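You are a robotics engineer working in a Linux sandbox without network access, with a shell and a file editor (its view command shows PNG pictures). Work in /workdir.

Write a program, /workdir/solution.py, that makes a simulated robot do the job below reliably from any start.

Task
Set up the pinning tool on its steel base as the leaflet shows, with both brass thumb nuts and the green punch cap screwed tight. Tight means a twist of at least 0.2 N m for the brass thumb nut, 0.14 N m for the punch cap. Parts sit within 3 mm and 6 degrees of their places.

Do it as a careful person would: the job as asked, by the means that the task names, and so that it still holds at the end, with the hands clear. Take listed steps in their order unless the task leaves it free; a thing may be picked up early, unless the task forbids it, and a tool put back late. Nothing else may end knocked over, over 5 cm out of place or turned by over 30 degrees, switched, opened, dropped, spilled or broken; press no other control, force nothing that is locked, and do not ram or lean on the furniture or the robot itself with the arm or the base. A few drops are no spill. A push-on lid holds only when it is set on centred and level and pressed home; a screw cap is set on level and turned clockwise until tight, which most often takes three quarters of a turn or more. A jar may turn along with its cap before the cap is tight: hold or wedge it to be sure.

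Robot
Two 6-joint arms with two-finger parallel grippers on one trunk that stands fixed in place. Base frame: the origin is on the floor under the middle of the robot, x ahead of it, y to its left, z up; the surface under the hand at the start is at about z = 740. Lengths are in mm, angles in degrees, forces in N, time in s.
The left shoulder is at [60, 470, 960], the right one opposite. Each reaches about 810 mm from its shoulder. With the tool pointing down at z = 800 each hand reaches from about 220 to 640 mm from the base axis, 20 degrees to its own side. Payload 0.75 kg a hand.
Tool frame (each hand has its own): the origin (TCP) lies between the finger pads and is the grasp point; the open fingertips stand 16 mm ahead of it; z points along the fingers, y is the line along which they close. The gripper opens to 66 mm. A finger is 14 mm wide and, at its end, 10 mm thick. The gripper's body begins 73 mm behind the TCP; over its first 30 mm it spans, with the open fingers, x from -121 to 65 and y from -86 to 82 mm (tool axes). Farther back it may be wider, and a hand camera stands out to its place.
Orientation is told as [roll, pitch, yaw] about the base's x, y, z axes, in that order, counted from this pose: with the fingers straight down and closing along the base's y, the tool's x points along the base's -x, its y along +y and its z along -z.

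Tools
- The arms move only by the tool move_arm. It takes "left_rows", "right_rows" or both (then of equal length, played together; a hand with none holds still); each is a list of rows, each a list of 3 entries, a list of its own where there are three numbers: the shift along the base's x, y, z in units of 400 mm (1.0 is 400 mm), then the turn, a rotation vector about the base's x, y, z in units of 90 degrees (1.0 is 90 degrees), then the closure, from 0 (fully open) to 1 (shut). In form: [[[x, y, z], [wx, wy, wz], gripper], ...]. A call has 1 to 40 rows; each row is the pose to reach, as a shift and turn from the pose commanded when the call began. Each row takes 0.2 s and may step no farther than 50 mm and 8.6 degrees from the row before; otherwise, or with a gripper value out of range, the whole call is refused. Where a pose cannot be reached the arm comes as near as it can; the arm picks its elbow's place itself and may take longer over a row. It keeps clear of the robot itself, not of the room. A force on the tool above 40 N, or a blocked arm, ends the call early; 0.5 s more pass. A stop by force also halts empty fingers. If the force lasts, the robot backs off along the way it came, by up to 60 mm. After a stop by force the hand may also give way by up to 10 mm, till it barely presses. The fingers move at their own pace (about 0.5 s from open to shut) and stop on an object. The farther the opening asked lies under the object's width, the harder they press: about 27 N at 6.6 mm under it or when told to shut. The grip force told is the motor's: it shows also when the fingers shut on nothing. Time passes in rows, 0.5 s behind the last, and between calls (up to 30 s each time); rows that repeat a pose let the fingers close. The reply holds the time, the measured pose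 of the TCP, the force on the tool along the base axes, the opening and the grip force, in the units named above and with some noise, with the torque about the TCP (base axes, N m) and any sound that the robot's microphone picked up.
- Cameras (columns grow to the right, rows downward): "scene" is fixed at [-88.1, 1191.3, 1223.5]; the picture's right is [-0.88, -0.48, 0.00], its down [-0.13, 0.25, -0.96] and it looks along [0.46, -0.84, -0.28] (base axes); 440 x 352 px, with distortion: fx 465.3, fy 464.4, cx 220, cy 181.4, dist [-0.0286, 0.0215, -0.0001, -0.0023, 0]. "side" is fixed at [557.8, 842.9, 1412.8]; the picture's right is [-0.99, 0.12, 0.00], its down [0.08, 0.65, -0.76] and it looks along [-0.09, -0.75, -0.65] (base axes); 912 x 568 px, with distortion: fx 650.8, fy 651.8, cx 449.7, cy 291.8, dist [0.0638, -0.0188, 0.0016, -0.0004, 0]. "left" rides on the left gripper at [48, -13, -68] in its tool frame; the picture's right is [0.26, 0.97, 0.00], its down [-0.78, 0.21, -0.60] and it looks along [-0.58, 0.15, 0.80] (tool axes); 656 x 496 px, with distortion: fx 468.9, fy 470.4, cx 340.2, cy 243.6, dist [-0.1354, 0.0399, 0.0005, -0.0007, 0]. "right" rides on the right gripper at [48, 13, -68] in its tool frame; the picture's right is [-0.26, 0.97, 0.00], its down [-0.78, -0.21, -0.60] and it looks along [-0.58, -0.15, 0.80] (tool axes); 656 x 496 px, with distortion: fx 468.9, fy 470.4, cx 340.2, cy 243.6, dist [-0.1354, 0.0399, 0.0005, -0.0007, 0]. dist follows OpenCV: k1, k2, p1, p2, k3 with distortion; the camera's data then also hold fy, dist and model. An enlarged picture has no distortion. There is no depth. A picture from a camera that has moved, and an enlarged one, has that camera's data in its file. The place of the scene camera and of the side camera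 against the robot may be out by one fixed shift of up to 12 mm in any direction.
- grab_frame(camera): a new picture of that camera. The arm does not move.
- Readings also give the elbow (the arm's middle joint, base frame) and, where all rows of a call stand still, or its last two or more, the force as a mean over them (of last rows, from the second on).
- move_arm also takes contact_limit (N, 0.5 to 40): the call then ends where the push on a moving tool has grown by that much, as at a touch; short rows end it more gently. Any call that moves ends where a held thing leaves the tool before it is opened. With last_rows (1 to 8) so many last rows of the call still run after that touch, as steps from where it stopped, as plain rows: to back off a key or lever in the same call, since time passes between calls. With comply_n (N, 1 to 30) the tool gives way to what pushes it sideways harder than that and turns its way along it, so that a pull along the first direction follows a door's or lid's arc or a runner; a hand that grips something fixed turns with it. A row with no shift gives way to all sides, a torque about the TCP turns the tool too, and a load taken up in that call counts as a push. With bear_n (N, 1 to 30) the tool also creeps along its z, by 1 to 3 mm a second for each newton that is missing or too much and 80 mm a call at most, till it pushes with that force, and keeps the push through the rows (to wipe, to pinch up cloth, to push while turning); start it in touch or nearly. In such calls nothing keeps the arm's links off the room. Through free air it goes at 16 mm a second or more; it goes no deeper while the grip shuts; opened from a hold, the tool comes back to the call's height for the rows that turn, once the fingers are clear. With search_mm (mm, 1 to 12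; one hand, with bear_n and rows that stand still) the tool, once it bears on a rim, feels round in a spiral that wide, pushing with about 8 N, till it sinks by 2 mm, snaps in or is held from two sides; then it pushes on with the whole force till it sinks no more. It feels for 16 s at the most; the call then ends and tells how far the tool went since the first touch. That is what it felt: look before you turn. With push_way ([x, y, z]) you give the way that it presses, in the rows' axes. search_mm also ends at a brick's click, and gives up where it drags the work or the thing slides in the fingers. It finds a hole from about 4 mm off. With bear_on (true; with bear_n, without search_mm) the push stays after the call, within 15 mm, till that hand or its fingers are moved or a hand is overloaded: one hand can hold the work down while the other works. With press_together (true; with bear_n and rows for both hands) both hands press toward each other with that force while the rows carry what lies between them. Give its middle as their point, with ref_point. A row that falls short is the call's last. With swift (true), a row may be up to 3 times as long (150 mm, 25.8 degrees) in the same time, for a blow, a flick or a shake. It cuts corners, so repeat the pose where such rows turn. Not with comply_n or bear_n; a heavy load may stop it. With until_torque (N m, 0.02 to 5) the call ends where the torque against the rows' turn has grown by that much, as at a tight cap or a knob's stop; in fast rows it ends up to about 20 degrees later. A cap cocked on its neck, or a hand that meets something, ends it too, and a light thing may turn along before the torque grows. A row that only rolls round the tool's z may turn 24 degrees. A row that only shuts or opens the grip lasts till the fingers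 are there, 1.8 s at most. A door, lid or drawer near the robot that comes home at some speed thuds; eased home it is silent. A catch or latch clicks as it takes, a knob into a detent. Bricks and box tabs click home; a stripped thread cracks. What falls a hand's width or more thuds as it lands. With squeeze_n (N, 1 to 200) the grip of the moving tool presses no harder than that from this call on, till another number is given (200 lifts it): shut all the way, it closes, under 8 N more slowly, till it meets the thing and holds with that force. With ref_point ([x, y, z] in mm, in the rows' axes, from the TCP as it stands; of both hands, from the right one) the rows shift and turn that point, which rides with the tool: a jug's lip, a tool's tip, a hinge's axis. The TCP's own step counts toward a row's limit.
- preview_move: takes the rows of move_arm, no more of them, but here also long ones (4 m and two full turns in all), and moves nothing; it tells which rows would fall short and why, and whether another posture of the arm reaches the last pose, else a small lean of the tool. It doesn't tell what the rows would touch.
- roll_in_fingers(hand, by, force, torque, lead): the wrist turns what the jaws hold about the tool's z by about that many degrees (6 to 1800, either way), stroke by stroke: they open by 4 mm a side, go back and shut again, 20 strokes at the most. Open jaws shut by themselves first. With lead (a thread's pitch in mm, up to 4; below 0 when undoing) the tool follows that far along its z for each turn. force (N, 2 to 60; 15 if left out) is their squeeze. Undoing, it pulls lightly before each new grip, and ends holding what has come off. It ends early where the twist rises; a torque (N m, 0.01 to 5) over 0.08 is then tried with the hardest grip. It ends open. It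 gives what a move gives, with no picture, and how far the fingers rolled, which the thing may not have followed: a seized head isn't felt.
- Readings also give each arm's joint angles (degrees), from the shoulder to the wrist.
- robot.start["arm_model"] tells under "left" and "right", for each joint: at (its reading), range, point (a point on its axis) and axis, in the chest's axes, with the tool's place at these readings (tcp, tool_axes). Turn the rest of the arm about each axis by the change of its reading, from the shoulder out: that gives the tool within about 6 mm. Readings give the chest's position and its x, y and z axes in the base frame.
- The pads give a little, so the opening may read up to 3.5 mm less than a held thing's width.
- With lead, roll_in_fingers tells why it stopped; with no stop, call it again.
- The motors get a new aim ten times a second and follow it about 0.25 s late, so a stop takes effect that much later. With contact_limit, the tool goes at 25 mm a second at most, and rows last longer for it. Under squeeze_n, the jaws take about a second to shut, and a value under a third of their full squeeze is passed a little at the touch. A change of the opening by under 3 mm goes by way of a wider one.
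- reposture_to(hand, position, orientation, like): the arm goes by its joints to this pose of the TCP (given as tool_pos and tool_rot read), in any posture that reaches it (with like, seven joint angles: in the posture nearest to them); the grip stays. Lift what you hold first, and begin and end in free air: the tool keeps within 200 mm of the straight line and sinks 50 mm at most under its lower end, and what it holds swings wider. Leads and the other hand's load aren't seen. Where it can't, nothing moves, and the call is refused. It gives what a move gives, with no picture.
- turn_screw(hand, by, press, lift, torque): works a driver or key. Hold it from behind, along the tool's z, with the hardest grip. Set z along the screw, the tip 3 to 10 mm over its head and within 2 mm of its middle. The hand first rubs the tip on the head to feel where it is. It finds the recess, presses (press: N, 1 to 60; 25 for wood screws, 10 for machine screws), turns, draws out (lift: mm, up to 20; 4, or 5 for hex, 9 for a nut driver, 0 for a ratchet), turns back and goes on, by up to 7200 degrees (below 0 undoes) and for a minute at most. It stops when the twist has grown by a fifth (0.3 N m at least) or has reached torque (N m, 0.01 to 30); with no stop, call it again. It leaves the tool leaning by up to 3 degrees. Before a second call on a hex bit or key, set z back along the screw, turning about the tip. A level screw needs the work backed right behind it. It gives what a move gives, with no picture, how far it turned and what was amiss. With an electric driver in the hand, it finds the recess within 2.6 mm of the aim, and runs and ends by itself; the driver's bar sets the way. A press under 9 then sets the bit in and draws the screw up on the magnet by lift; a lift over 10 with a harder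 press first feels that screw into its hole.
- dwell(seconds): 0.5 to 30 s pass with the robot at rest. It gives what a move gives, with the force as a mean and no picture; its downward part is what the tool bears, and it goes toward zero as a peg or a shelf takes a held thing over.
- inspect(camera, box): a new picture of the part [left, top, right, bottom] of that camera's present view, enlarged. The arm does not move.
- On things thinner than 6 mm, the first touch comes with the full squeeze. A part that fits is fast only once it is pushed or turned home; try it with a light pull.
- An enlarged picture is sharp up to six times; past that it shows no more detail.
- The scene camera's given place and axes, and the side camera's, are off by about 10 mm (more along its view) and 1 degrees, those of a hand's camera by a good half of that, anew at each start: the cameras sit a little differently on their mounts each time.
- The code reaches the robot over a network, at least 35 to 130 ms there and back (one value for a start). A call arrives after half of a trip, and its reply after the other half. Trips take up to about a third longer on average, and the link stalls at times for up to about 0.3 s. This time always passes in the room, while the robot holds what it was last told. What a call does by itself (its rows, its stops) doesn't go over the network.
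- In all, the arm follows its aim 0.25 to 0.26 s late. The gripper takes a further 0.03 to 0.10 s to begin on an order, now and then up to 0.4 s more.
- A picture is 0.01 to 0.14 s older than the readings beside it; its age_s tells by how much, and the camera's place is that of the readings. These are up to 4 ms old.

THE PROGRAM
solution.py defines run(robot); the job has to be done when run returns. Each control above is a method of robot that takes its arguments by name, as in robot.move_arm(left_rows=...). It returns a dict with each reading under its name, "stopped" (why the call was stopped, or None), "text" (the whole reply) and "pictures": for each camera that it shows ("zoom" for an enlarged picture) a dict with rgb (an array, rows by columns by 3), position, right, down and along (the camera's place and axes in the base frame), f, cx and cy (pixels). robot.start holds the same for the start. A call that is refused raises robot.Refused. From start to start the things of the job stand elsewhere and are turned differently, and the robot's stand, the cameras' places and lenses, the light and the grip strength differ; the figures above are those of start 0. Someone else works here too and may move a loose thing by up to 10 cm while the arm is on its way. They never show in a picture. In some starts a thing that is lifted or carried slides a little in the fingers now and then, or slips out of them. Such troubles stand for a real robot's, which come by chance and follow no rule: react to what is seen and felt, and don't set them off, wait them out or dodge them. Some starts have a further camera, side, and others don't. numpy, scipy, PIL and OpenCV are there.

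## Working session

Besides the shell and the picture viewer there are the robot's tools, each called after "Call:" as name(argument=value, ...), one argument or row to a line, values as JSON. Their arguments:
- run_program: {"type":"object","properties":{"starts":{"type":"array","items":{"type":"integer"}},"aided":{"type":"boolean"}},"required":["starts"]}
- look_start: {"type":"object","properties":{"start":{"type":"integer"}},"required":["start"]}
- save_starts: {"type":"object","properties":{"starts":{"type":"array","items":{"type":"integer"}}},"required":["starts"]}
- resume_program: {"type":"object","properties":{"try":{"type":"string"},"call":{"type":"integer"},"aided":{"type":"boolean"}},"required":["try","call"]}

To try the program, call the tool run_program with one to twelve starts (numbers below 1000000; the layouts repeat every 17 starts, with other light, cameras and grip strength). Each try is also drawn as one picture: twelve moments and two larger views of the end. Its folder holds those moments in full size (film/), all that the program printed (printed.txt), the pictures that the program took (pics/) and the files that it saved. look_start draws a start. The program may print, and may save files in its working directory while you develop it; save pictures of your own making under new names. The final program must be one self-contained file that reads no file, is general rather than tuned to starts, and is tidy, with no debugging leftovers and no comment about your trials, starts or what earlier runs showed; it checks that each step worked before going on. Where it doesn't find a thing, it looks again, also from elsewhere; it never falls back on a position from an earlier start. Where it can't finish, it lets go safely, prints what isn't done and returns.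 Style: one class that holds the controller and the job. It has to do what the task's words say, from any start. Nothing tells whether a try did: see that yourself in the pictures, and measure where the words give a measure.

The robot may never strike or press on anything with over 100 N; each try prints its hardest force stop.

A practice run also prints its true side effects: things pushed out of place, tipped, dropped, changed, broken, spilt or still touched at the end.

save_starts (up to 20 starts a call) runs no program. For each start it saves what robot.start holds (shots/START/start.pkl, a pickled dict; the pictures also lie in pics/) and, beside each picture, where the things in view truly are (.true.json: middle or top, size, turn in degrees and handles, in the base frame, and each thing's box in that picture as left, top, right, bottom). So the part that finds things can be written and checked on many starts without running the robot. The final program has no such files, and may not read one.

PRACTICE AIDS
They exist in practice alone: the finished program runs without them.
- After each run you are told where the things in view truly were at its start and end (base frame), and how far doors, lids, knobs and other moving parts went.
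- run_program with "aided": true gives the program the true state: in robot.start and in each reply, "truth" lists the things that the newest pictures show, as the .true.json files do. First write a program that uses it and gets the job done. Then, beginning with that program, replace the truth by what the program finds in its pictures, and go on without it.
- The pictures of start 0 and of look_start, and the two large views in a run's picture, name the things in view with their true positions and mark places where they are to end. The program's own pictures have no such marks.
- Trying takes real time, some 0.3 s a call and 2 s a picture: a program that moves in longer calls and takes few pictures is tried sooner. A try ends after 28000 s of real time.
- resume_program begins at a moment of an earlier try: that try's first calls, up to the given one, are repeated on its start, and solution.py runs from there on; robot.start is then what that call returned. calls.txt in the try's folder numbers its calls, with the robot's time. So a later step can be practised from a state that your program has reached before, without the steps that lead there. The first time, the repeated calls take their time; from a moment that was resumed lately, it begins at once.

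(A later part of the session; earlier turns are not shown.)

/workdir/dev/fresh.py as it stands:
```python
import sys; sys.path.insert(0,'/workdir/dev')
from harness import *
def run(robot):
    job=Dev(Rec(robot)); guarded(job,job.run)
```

```bash
cd /workdir; cat src/h_work.py
```

```text
    # ------------------------------------------------------------ taking and setting down

    def look(self, hand, thing, *doubts, slides=()):
        """Takes a picture and refines the estimate; tells whether the thing is where it is thought to be."""
        sinking = -own_axes(self.place_of(thing))[:, 2]
        doubts = [(0 * sinking, doubt) for doubt in doubts] + [(slide * sinking, doubts[0]) for slide in slides]
        self.absorb(self.take_view(hand), {thing.name: doubts})
        self.log("look", {other.name: round(other.score, 2) for other in self.known() if other.score})
        return thing.score > GOOD_FIT

    def look_at_loose(self, hand, thing):
        own = own_axes(thing.pose)
        return self.look(hand, thing, own @ spread(4, 0.1, 0.3, 6) @ own.T, own @ spread(6, 2, 2, 14) @ own.T)

    def room_to_slide(self, thing):
        """How far a held part can sink before it leaves the fingers."""
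        top = apply(self.place_of(thing), thing.form.edges[:, :3])[:, 2].max()
        return top - apply(self.tool(thing.holder), 16 * Z[None])[0, 2]

    def look_at_held(self, thing):
        """Measures a part in the fingers; it may have slid, even till they have shut on a narrower piece of it."""
        for point, _, width, *_ in GRIPS[thing.kind] + SPARE_GRIPS.get(thing.kind, []):
            if abs(self.arms[thing.holder].width - width) < 3 and width < thing.taken.width - 6:
                thing.pose = pose(-apply(thing.pose, np.array([point]))[0] * Y) @ thing.pose
                thing.taken.width = width
        return self.look(thing.holder, thing, self.in_fingers(thing, [2.5, 0.1, 2.5], [1, 6, 1]),
                         self.in_fingers(thing, [5, 0.1, 5], [3, 16, 3]),
                         slides=np.arange(6, self.room_to_slide(thing) + 3, 6))

    def look_at_work(self, thing):
        """Makes sure that the held part is in the fingers and that the base has stayed in its place."""
        if not self.look_at_held(thing):
            raise RuntimeError(f"the {thing.name} is not seen in the fingers")
        if self.of("base")[0].doubted:
            raise RuntimeError("the base is not where it was")

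    @staticmethod
    def in_fingers(thing, shifts, turns):
        """Covariance of a held part's pose for shifts and turns (degrees) along the tool's axes, about the pads."""
        own = adjoint(inv(thing.pose) @ pose(9 * Z))
        return own @ np.diag(np.r_[shifts, np.radians(turns)] ** 2) @ own.T

    def take_hold(self, hand, thing, option):
        """Makes the part ride with the tool; the shut fingers have centred and squared it."""
        held = inv(self.tool(hand)) @ thing.pose
        point, across = apply(held, option.point[None])[0], held[:3, :3] @ option.grip[:3, 1]
        if option.axis is None:
            across = Y - held[:3, 2] * held[1, 2]
        held = pose(point * [1, 0, 1], np.cross(across / norm(across), Y)) @ pose(-point) @ held
        thing.pose, thing.holder, self.arms[hand].held = held, hand, thing
        self.derive(thing, held, 0, self.in_fingers(thing, [0.7, 0.25, 0.6], [0.7, 1.2, 0.7]))

    def close_on(self, hand, thing, T, width, tolerance):
        """Brings the open fingers round a part and shuts them."""
        opening = self.arms[hand].width
        self.slide(hand, T)
        self.learn(hand)
        self.steer(hand, T, tolerance, 10 * Z)
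        gripped = self.set_fingers(hand, 0, rows=5)
        self.log("gripped", thing.name, gripped, width)
        if not -4.5 < gripped - width < 2:
            self.let_go(hand, opening)
            thing.doubted = True
            raise RuntimeError(f"the fingers did not close on the {thing.name}")

    def approach(self, thing, option):
        """Looks at a part from near by and grips it."""
        hand = option.hand
        self.travel(hand, thing.pose @ option.grip @ pose(-STANDOFF * Z), option.opening)
        for near in (False, True):
            if near:
                T = thing.pose @ option.grip @ pose(-16 * Z)
                self.slide(hand, T)
                self.learn(hand)
                self.steer(hand, T, 2, 10 * Z)
            if not self.look_at_loose(hand, thing):
                thing.doubted = True
                raise RuntimeError(f"the {thing.name} is not where it was")
        self.close_on(hand, thing, thing.pose @ option.grip, option.width, 1.2)

    def fetch(self, thing, option):
        """Grips a part and lifts it."""
        hand = option.hand
        self.set_down(thing, thing.pose @ option.flip, spread(0, 0, 0, 0), thing)
        self.approach(thing, option)
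        thing.taken = varied(option, stage=thing.pose)
        self.take_hold(hand, thing, option)
        heights = np.arange(18, 90, 6)
        lifted = np.array([raised(self.place_of(thing), height) for height in heights])
        free = heights[np.argmax(self.clearance(lifted, part_balls(thing.form)) > 0)]
        self.slide(hand, raised(self.tool(hand), free + 8), pace=10)
        self.learn(hand)

    def let_go(self, hand, opening):
        """Opens the fingers and lifts the hand clear."""
        arm = self.arms[hand]
        if arm.held:
            thing, T = arm.held, self.place_of(arm.held)
            thing.holder = arm.held = None
            self.set_down(thing, T, spread(0.7, 0.7, 1, 1))
        self.set_fingers(hand, opening)
        self.slide(hand, raised(self.tool(hand), 30))
        self.learn(hand)

    def lower(self, thing, goal, force, stride):
        """Feeds a held part straight down to a position, pushing harder where it sticks; gives what is left to go."""
        hand, push = thing.holder, 0
        arm, end = self.arms[hand], pose(goal[:3, 3] - self.place_of(thing)[:3, 3]) @ self.tool(hand)
        left = self.place_of(thing)[2, 3] - goal[2, 3]
        while left > 1 + push / 6 and push <= force:
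            step = min(left, stride)
            aim = self.joints_for(hand, raised(end, left - step))
            aim = np.where(np.abs(aim - arm.q) < np.radians([0.15, 0, 0, 0.4, 0, 0.4]), arm.q, aim)
            reply = self.drive(hand, [aim], 4 + push, push)
            before, left = left, self.place_of(thing)[2, 3] - goal[2, 3]
            self.log("  lower", push, left, (self.place_of(thing) - goal)[:2, 3], reply[hand + "_ft_force"])
            push += 3 * (before - left < 0.35 * step)
        return left

    def hover(self, thing, goal, height):
        """The tool's pose that holds the part at this height over a goal pose."""
        return raised(goal, height) @ inv(thing.pose)

    def stage(self, thing, option):
        """Sets the held part down on the mat."""
        hand, height = thing.holder, max(28, self.room_to_slide(thing) + 6)
        self.travel(hand, self.hover(thing, option.stage, height))
        if self.look_at_held(thing):
            self.slide(hand, self.hover(thing, option.stage, 12))
            self.learn(hand)
            self.steer(hand, self.hover(thing, option.stage, 12), 3)
        self.lower(thing, raised(option.stage, -2), 0, 6)
        self.bear(hand, 0)
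        place = self.place_of(thing)[:3, 3] - option.stage[:3, 3]
        self.let_go(hand, option.opening)
        self.set_down(thing, pose(place * [1, 1, 0]) @ option.stage, spread(1, 0.1, 0.1, 2))

    # ------------------------------------------------------------ fitting

    def seat_of(self, step):
        """Where a step's part is to go; springs and bar are aimed at the tops of the pillars as they stand."""
        T = self.of(step.support)[0].pose @ pose(step.place)
        if step.kind in ("spring", "bar"):
            tops = sorted((apply(pillar.pose, 85 * Z[None])[0] for pillar in self.of("pillar")),
                          key=lambda top: (top - T[:3, 3]) @ T[:3, 0])
            if step.kind == "spring":
                T[:2, 3] = tops[int(step.place[0] > 0)][:2]
            else:
                way = tops[1] - tops[0]
                T = pose([*np.mean(tops, 0)[:2], T[2, 3]], np.arctan2(way[1], way[0]) * Z)
        return T

    def engage(self, thing, step, turn):
        """Brings the held part over its pin or hole and feels it in; tells whether it went all the way down."""
        hand = thing.holder
        self.look_at_work(thing)
        for height in (13, 4):
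            T = self.hover(thing, self.seat_of(step) @ turn, step.entries[0] + height)
            self.slide(hand, T, pace=8)
            self.learn(hand)
            self.steer(hand, T, 2.5, thing.pose[:3, 3], 2)
        self.look_at_work(thing)
        seat = self.seat_of(step) @ turn
        for entry in step.entries:
            self.align(hand, self.hover(thing, seat, entry + 4), thing.pose[:3, 3])
            self.log("seat", seat[:3, 3], "part", untwist(inv(seat) @ self.place_of(thing)) * [1, 1, 1, 57, 57, 57])
            if self.lower(thing, raised(seat, max(entry - 6, step.release)), 6, 5) > 3:
                return False
        return self.lower(thing, raised(seat, step.release - 0.5), 9, 12) < 3.5

    def misplacement(self, thing, step):
        """How far a part is from its place: sideways, upward, and in degrees."""
        seat = self.of(step.support)[0].pose @ pose(step.place)
        errors = np.array([untwist(inv(seat @ turn) @ thing.pose) for turn in SYMMETRIES[step.kind]])
        error = errors[norm(errors[:, 3:]).argmin()]
        if not thing.form.round:
            return norm(error[:2]), error[2], norm(error[3:]) / DEG
        top = error[:3] + np.cross(error[3:], thing.form.size[2] * Z)
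        return min(norm(error[:2]), norm(top[:2])), error[2], norm(error[3:5]) / DEG

    def insert(self, thing, step, option):
        """Fits the held part, lets go of it and checks by sight that it sits in its place."""
        hand, support, option.grip = thing.holder, self.of(step.support)[0], inv(thing.pose)
        turns = SYMMETRIES[step.kind]
        turn = turns[self.goal_costs(thing, option, raised(self.seat_of(step), step.release) @ turns).argmin()]
        height = step.entries[0] + max(24, self.room_to_slide(thing))
        self.travel(hand, self.hover(thing, self.seat_of(step) @ turn, height))
        for feel in FEELS:
            if self.engage(thing, step, feel @ turn):
                break
            rise = self.seat_of(step)[2, 3] + step.entries[0] + 18 - self.place_of(thing)[2, 3]
            self.slide(hand, raised(self.tool(hand), rise), pace=8)
            self.learn(hand)
            self.jog()
        else:
            raise RuntimeError(f"the {thing.name} does not go in")
        self.bear(hand, 0)
        held, rest = inv(support.pose) @ self.place_of(thing), step.release * (step.kind in SCREWS)
        self.log("seated", thing.name, held[:3, 3])
        self.let_go(hand, option.width + RELEASE)
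        seat = raised(support.pose @ pose(step.place), rest) @ spin(Z, np.arctan2(held[1, 0], held[0, 0]) / DEG)
        self.set_down(thing, seat, spread(0.5, 0.7, 0.7, 2), support)
        thing.placed = step
        self.check_place(hand, thing)

    def sits(self, thing, step):
        """Whether a part is in its place; a nut or cap may still stand on the top of its thread."""
        aside, above, degrees = self.misplacement(thing, step)
        askew = 8 if step.kind in ("spring", "punch") else 5.5
        return aside < 3 and degrees < askew and -3 < above < 2.8 + step.release * (step.kind in SCREWS)

    def check_place(self, hand, thing):
        """Makes sure by sight, if need be from elsewhere too, that a part sits in its place."""
        support = self.of(thing.placed.support)[0]
        place = inv(support.pose) @ thing.pose
        stations = self.stations(middle_of(thing.form, thing.pose), thing.form.radius)[:2]
        doubts = spread(0.5, 6, 2, 4), spread(4, 6, 12, 10)
        self.jog()
        while not (self.look(hand, thing, *doubts) and self.sits(thing, thing.placed)):
            self.log("unsure", thing.name, thing.score > GOOD_FIT, *self.misplacement(thing, thing.placed))
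            if not stations:
                thing.placed, thing.doubted = None, thing.score < GOOD_FIT
                raise RuntimeError(f"the {thing.name} does not sit in its place")
            self.set_down(thing, support.pose @ place, spread(0.5, 0.7, 0.7, 2), support)
            hand = stations[0].hand
            self.travel(hand, stations.pop(0).tool, OPEN)
        self.log("placed", thing.name, thing.score > GOOD_FIT, *self.misplacement(thing, thing.placed))
        return hand

    def sweep(self, hand, tools, **options):
        """Moves each joint by as much as it changes along these poses of the tool."""
        joints = self.joints_for(hand, tools)
        return self.drive(hand, self.arms[hand].q + joints[1:] - joints[0], **options)

    def twist_felt(self, hand, reply):
        return -np.dot(reply[hand + "_wrist_torque"], self.tool_reading(reply, hand)[:3, 2])

    def wring(self, hand, tools, enough):
        """Turns on in small steps till the wrist feels enough twist; gives the most that it felt."""
        most = 0
        for step in range(min(len(tools) - 1, 14)):
            most = max(most, self.twist_felt(hand, self.sweep(hand, tools[step:step + 2], until_torque=1)))
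            self.log("  wring", step, most, self.arms[hand].width)
            if most > enough:
                break
        return most

    def reach_for_screw(self, thing, step, height, end=0):
        """Takes a hand over a nut or cap, at the start or the end of a stroke; gives the hand and the stroke."""
        plan = self.plan_strokes(thing, self.seat_of(step))
        if not np.isfinite(plan.cost):
            raise RuntimeError(f"the {thing.name} cannot be turned from any side")
        self.travel(plan.hand, raised(self.seat_of(step), height + 25) @ plan.grips[end], SCREWS[thing.kind].opening)
        self.look(plan.hand, thing, spread(0.5, 3, 2, 4))
        return plan.hand, plan.grips

    def tighten(self, thing, step):
        """Turns a nut or cap that stands on its thread, stroke by stroke, till it has taken the twist asked for."""
        screw, support = SCREWS[thing.kind], self.of(step.support)[0]
        height = np.clip(self.misplacement(thing, step)[1], 0, 10)
        hand, grips = self.reach_for_screw(thing, step, height)
        frictions, twists, snug = [0.07], [0], False
        for stroke in range(650 // len(grips)):
            heights = np.linspace(height, max(height - len(grips) / 30, 0), len(grips))
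            tools = np.array([raised(self.seat_of(step), z) @ grip for z, grip in zip(heights, grips)])
            self.close_on(hand, thing, tools[0], screw.width, 2.2)
            before = inv(self.seat_of(step)) @ self.tool(hand) @ inv(grips[0])  # DEV
            if snug:
                friction = np.median(frictions)
                twists.append(self.wring(hand, tools, 1.4 * screw.tight + friction) - friction)
                snug = twists[-1] > 0.5 * screw.tight
            else:
                reply = self.sweep(hand, tools, until_torque=0.8 * screw.tight)
                snug = bool(reply["stopped"])
                frictions += [] if snug else [self.twist_felt(hand, reply)]
            self.log("stroke", stroke, height, before[:3, 3], frictions[-1], twists)
            self.set_fingers(hand, screw.opening, rows=2)
            if max(twists) > 1.3 * screw.tight or sum(twist > 0.5 * screw.tight for twist in twists) > 3:
                break
            height, done = heights[-1], norm(self.joints_for(hand, tools) - self.arms[hand].q).argmin()
            self.drive(hand, self.joints_for(hand, raised(self.seat_of(step), height + 8) @ grips[done::-1]))
            self.learn(hand)
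            if stroke % 5 == 4:
                self.jog()
                self.set_down(thing, raised(self.seat_of(step), height), spread(0.4, 2, 0.7, 2), support)
                self.look(hand, thing, spread(0.5, 3, 2, 4))
                self.log("progress", self.misplacement(thing, step))
        self.let_go(hand, screw.opening)
        self.set_down(thing, self.seat_of(step), spread(0.4, 1, 0.7, 2), support)
        self.log("tightened", thing.name, twists)
        hand = self.check_place(hand, thing)
        if max(twists) < screw.tight or self.misplacement(thing, step)[1] > 2.8:
            raise RuntimeError(f"the {thing.name} is not tight")
        return hand

    def check_clamp(self, hand, nut):
        """If the clamp under a tight nut has swung, slackens the nut and turns the clamp back into line."""
        clamp = min(self.of("clamp"), key=lambda clamp: norm(clamp.pose[:3, 3] - nut.pose[:3, 3]))
        self.look(hand, clamp, spread(0.4, 0.2, 0.5, 5), spread(0.4, 0.2, 0.5, 15))
        self.log("clamp", clamp.score, self.misplacement(clamp, clamp.placed))
        if self.misplacement(clamp, clamp.placed)[2] < 4:
            return
        hand, grips = self.reach_for_screw(nut, nut.placed, 0, -1)
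        tools, screw = self.seat_of(nut.placed) @ grips[::-1], SCREWS["nut"]
        self.close_on(hand, nut, tools[0], screw.width, 2.2)
        self.sweep(hand, tools)
        self.let_go(hand, screw.opening)
        for option in [option for option in self.picks(clamp, clamp.pose) if option.axis is X][:1]:
            self.approach(clamp, option)
            seat = max(self.seat_of(clamp.placed) @ SYMMETRIES["clamp"], key=lambda T: T[:3, 0] @ clamp.pose[:3, 0])
            self.sweep(option.hand, np.array([clamp.pose, seat]) @ option.grip)
            self.let_go(option.hand, option.opening)
            self.set_down(clamp, seat, spread(0.5, 0.3, 0.5, 3), self.of("base")[0])
        raise RuntimeError(f"the {clamp.name} had swung")

    # ------------------------------------------------------------ the job

    def recover(self):
        """After a mishap: notes what a hand has lost, sets down what it still holds, and doubts a base near by."""
        base = self.of("base")[0]
        for hand, arm in self.arms.items():
            thing = arm.held
            arm.mishaps.append(self.tool(hand))
            base.doubted |= bool(thing) and norm(self.place_of(thing)[:3, 3] - base.pose[:3, 3]) < 130
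            if thing and self.set_fingers(hand, 0) < 3:
                here, there = self.place_of(thing)[:2, 3], thing.taken.stage[:2, 3]
                thing.whereabouts = np.r_[here + (there - here) * 60 / max(norm(there - here), 120), self.table]
                thing.pose = thing.holder = arm.held = None
            if self.tool(hand)[2, 3] < self.table + 150:
                self.slide(hand, raised(self.tool(hand), 30))
            if arm.held:
                self.look_at_held(thing)
                option = self.plan_shift(thing, [varied(thing.taken, flip=UPRIGHT, grip=inv(thing.pose))])
                self.stage(thing, option if np.isfinite(option.total) else thing.taken)

    def let_down(self):
        """Lowers what a hand still holds, just where it is, till it touches, and lets go of it."""
        for hand, arm in self.arms.items():
            thing = arm.held
            if thing:
                self.lower(thing, pose([*self.place_of(thing)[:2, 3], self.table - 20]), 0, 6)
                self.bear(hand, 0)
                thing.doubted = True
                self.let_go(hand, thing.taken.opening)

    def persist(self, action, *arguments):
        """Carries out an action, trying again after each of a few mishaps."""
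        for attempt in range(PATIENCE):
            try:
                return action(*arguments)
            except self.troubles as trouble:
                self.log("TROUBLE", trouble, type(trouble) is not RuntimeError and __import__("traceback").format_exc() or "")
                for remedy in (self.recover, self.recover, self.let_down, self.let_down):
                    with suppress(*self.troubles):
                        remedy()
                        break
                if attempt == PATIENCE - 1 or any(arm.held for arm in self.arms.values()):
                    raise

    def check_base(self):
        """Looks at a base that may have been moved, and if need be finds it anew with all that is on it."""
        base = self.of("base")[0]
        self.jog()
        for station in self.stations(middle_of(base.form, base.pose), base.form.radius)[:2]:
            self.travel(station.hand, station.tool, OPEN)
            if self.look(station.hand, base) and base.score > 0.65:
                return
        riders, last = [(thing, inv(base.pose) @ thing.pose) for thing in self.things if thing.placed], base.pose
        self.search(base)
        if base.pose is None:
            base.pose, base.doubted = last, True
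            raise RuntimeError("the base is not found")
        for thing, place in riders:
            self.set_down(thing, base.pose @ place, spread(0.3, 0.3, 0.5, 1), base)

    def search_lost(self, kind):
        """Looks again for the things that were not where they should be, and for those of this kind not yet found."""
        if self.of("base")[0].doubted:
            self.check_base()
        for thing in self.things:
            lost = thing.kind == kind if thing.pose is None else thing.doubted
            if lost and thing.kind in GRIPS and not thing.placed:
                self.search(thing)

    def place_part(self, step):
        """Brings a loose part of the step's kind to its place, by way of the mat if need be."""
        for _ in range(5):
            self.search_lost(step.kind)
            goals = raised(self.seat_of(step), step.release) @ SYMMETRIES[step.kind]
            loose = [thing for thing in self.of(step.kind) if not thing.placed and thing.pose is not None]
            if not loose:
                raise RuntimeError(f"the {step.kind} is not found")
            for thing in loose:
                if self.sits(thing, step):
                    thing.placed = step
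                    return
            thing = min(loose, key=lambda thing: self.plan_carry(thing, thing.pose, goals).total)
            option = self.plan(thing, goals)
            if not np.isfinite(option.total):
                thing, option = self.plan_clearing(thing)
            self.log("plan", thing.name, option.hand, option.total, option.stage is not None, np.degrees(self.joints_for(option.hand, thing.pose @ option.flip @ option.grip)))
            self.fetch(thing, option)
            if option.stage is None:
                return self.insert(thing, step, option)
            self.stage(thing, option)
        raise RuntimeError(f"the {step.kind} cannot be brought to its place")

    def do_step(self, step):
        if not any(thing.placed is step for thing in self.things):
            self.place_part(step)
        thing = next(thing for thing in self.things if thing.placed is step)
        if step.kind in SCREWS:
            hand = self.tighten(thing, step)
            if step.kind == "nut":
                self.check_clamp(hand, thing)

    def move_early(self, thing):
        """Moves a part to a free spot if the half-built tool would wall it in."""
        self.search_lost(thing.kind)
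        option = thing.pose is not None and self.plan_early_move(thing)
        if option:
            self.log("early", thing.name, option.hand, option.total, option.stage[:2, 3])
            self.fetch(thing, option)
            self.stage(thing, option)

    def withdraw(self):
        """Sets down anything still held and takes both hands away from the work."""
        self.let_down()
        for hand in HANDS:
            self.park(hand)

    def run(self):
        steps = list(STEPS)
        try:
            self.start_arms()
            self.persist(self.survey)
            for thing in self.things:
                if thing.kind in GRIPS:
                    self.persist(self.move_early, thing)
            while steps:
                self.persist(self.do_step, steps[0])
                steps.pop(0)
        except self.troubles as trouble:
            print(f"Stopped: {trouble}. Not done: {', '.join(step.kind for step in steps)}.")
        try:
            self.persist(self.withdraw)
        except self.troubles as trouble:
            print(f"The hands are not clear: {trouble}.")


def run(robot):
    PinningToolJob(robot).run()
```

```bash
cd /workdir; sed -n 1,135p src/d_job.py | cut -c1-170; cp dev/fresh.py solution.py
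```

```text
# ---------------------------------------------------------------- what the parts are and where they go

KINDS = {"leaflet": (1, "grey"), "rack": (1, "blue"), "base": (1, "grey"), "nest": (1, "orange"),
         "bush": (1, "brass"), "clamp": (2, "grey"), "nut": (2, "brass"), "pillar": (2, "grey"),
         "spring": (2, "yellow"), "bar": (1, "grey"), "punch": (1, "grey"), "cap": (1, "green")}
LANDMARKS = ("base", "rack", "bar", "nest")
SMALL_PARTS = ("spring", "cap", "nut", "bush", "clamp", "punch")
# Dull parts show only this share of the edges that others do.
FAINT = {"punch": 0.88, "cap": 0.9}
# Polished parts mirror the mat, and show only this share of their own colour.
MIRRORING = {"pillar": 0.4}
UPRIGHT = np.eye(4)


def tipped(kind, axis, degrees):
    """The pose in which a part, tipped by this angle, rests on the table with its middle over the origin."""
    form, T = SHAPES[kind], spin(axis, degrees)
    return pose([*-apply(T, form.middle[None])[0, :2], -apply(T, form.edges[:, :3])[:, 2].min()]) @ T


# How a thing can rest on the table; the first way is the one in which it is laid out.
RESTS = {kind: [UPRIGHT] for kind in KINDS}
RESTS.update({kind: [tipped(kind, axis, degrees) for degrees in angles] for kind, axis, angles in (
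    ("bush", Y, (0, 90)), ("clamp", X, (0, 90)), ("nut", Y, (0, 90, 180, 44)), ("pillar", Y, (90, 0)),
    ("spring", Y, (0, 90)), ("punch", Y, (82.2, 180)), ("cap", Y, (0, 90)))})
# How a fallen part can also lean on something or stand in a hole.
PROPPED = {kind: [tipped(kind, Y, degrees) for degrees in angles]
           for kind, angles in (("pillar", (72, 55)), ("punch", (0, 58, 112)), ("spring", (64,)), ("bush", (62,)))}
REVERSIBLE = ("bush", "pillar", "spring")

# Ways to hold a part: the point held, the closing axis (None: any across a round part), the
# width there, how far the fingertips go below that point, and a penalty.
GRIPS = {
    "nest": [((x, 0, 7), Y, 58, 5, abs(x) / 4) for x in (0, -24, 24)],
    "bush": [((0, 0, 19.5), None, 16, 5.5, 0), ((0, 0, 12), None, 16, 3, 4), ((0, 0, 12), Z, 24, 3, 4)],
    "clamp": [((0, 0, 5.5), Y, 20, 4, 0), ((0, 0, 5.5), X, 44, 4, 1)],
    "nut": [((0, 0, 9.5), None, 27.6, 6.5, 0)],
    "pillar": [((0, 0, 62), None, 12, 14, 0), ((0, 0, 76), None, 12, 8, 4)],
    "spring": [((0, 0, 29), None, 21.8, 12, 0), ((0, 0, 33), None, 21.8, 4, 4)],
    "bar": [((0, 0, 8), Y, 44, 6, 0), ((0, -8, 20), None, 20, 4.5, 35)],
    "punch": [((0, 0, 40), None, 14.8, 6, 0)],
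    "cap": [((0, 0, 14), None, 31.6, 9, 0)],
}
SPARE_GRIPS = {
    "nest": [((x, 0, 7), Y, 58, 5, 12) for x in (-35, 35)],
    "clamp": [((x, 0, 5.5), Y, 20, 4, 8) for x in (-15, 15)] + [((x, 0, 4.5), Z, 9, 6, 8) for x in (-14, 14)],
    "pillar": [((0, 0, z), None, 12, 4, 8) for z in (42.5, 52, 81)],
    "spring": [((0, 0, 20), None, 21.8, 3, 8), ((0, 0, 20), Z, 40, 3, 10)],
    "bar": [((x, 0, 8), Y, 44, 6, 14) for x in (-25, 25)],
    "punch": [((0, 0, z), None, 7.9, 3, 8) for z in (14, 24)] + [((0, 0, 22), Z, 44, 3, 12)],
    "cap": [((0, 0, 30), None, 14.4, 3, 8)],
}
LEANS = np.arange(-44, 53, 4)
PAD = np.array([(x, 0, z) for x in np.linspace(-6, 8, 8) for z in np.linspace(-10, 16, 27)])
STANDOFF, RELEASE = 50, 9
SYMMETRIES = {kind: np.array([spin(Z, yaw) for yaw in range(0, 360, 15 if form.round else 360)])
              for kind, form in SHAPES.items()}
SYMMETRIES["clamp"] = np.array([UPRIGHT, spin(Z, 180)])

# The leaflet's steps: the kind of part, what it sits on and its place there, how far above that
# place it meets each pin or hole, and how far above it the part is let go.
STEPS = [Record(kind=kind, support=support, place=(x, y, z), entries=entries, release=release)
         for kind, support, xs, y, z, entries, release in (
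             ("nest", "base", [0], -3, 20, [9.7], 0),
             ("bush", "nest", [0], 17, 0, [12], 0),
             ("clamp", "base", [-56, 56], -22, 32, [24], 0),
             ("nut", "base", [-56, 56], -22, 41, [15], 7),
             ("pillar", "base", [-68, 68], 22, 5, [15], 0),
             ("spring", "base", [-68, 68], 22, 20, [70], 0),
             ("bar", "base", [0], 22, 60, [30], 0),
             ("punch", "bar", [0], -8, -10, [34], 7),
             ("cap", "bar", [0], -8, 14, [20, 10], 4.5))
         for x in xs]
SCREWS = {"nut": Record(point=(0, 0, 13.5), dip=6, width=27.6, opening=43, tight=0.2),
          "cap": Record(point=(0, 0, 17), dip=9, width=31.6, opening=47, tight=0.14)}
PATIENCE = 8
# Sideways offsets of the successive tries at feeling a part in.
FEELS = [pose(reach * rot(angle * DEG * Z) @ X) for reach, angle in (
    (0, 0), (0, 0), (1.6, 0), (1.6, 120), (1.6, 240), (2.6, 60), (2.6, 180), (2.6, 300))]

# Hand poses for looking over the table: x, y toward the arm's own side, z, yaw and lean in degrees.
SURVEYS = [[(330, 560, 970, -85, 0), (570, 580, 965, -85, 0), (480, 400, 970, -5, 0), (520, 280, 955, -150, 0),
            (420, 330, 960, -85, 0), (430, 160, 965, -20, -5), (350, 120, 960, -75, 0)],
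           [(330, 480, 965, 0, -10), (560, 500, 955, -20, 5), (560, 420, 955, -120, 0), (400, 560, 960, -120, 0),
            (280, 300, 965, 0, -12), (520, 200, 955, -70, 5), (280, 110, 965, -10, -12), (400, 250, 955, 80, 0)]]
# The cells, 4 mm wide, of the map of the table.
GROUND = np.mgrid[200:1000:4, -560:700:4]
PARK = (300, 540, 1020, 0, 0)


class PinningToolJob:
    """Controller for both arms, the estimate of the scene, and the steps of the leaflet."""

    def __init__(self, robot):
        self.robot = robot
        self.troubles = (RuntimeError, ValueError, ArithmeticError, LookupError, cv2.error, robot.Refused)
        self.table, self.clutter = 740.0, np.zeros(GROUND[0].shape)
        self.arms, self.views, self.guesses, self.planned = {}, [], [], []
        for index, hand in enumerate(HANDS):
            tool = self.tool_reading(robot.start, hand)
            mount = inv(tool) @ camera_pose(robot.start["pictures"][hand])
            q = inverse(hand, tool)
            self.arms[hand] = Record(q=q, aim=q, command=q, q_seen=q, bias=np.zeros(6),
                                     closure=0.0, width=OPEN, told_mount=mount, mount=mount, offset=np.zeros(6),
                                     wander=np.zeros(6), slot=1 + 18 * index, held=None, parked=False,
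                                     synced=False, angles=robot.start[hand + "_joint angles"], force=np.zeros(3),
                                     mishaps=[])
        self.things = [Record(name=f"{kind} {number + 1}" if count > 1 else kind, kind=kind, form=SHAPES[kind],
                              pose=None, holder=None, placed=None, score=0, doubted=False,
                              whereabouts=np.array([430, 0, self.table]))
                       for kind, (count, _) in KINDS.items() for number in range(count)]
        for index, thing in enumerate(self.things):
            thing.slot = slice(37 + 6 * index, 43 + 6 * index)
        self.reset_covariance()

    def of(self, kind):
        return [thing for thing in self.things if thing.kind == kind]

    def known(self):
        return [thing for thing in self.things if thing.pose is not None]

    def log(self, *words):
        pass

    # ------------------------------------------------------------ the estimate

    def reset_covariance(self):
        """State: table height; per arm joint offsets, their wander and the camera mount; all things."""
        arm = np.r_[np.radians([1.5, 1.2, 1.2, 3, 2, 2]), [WANDER] * 6, [0.4] * 3, [0.15 * DEG] * 3]
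        self.covariance = np.diag(np.r_[0.5, arm, arm, np.zeros(6 * len(self.things))] ** 2)
        for thing in self.known():
            if thing.kind != "pillar":
                self.set_down(thing, thing.pose, spread(30, 0.1, 0.1, 5))

    def derive(self, thing, T, rates, covariance):
```

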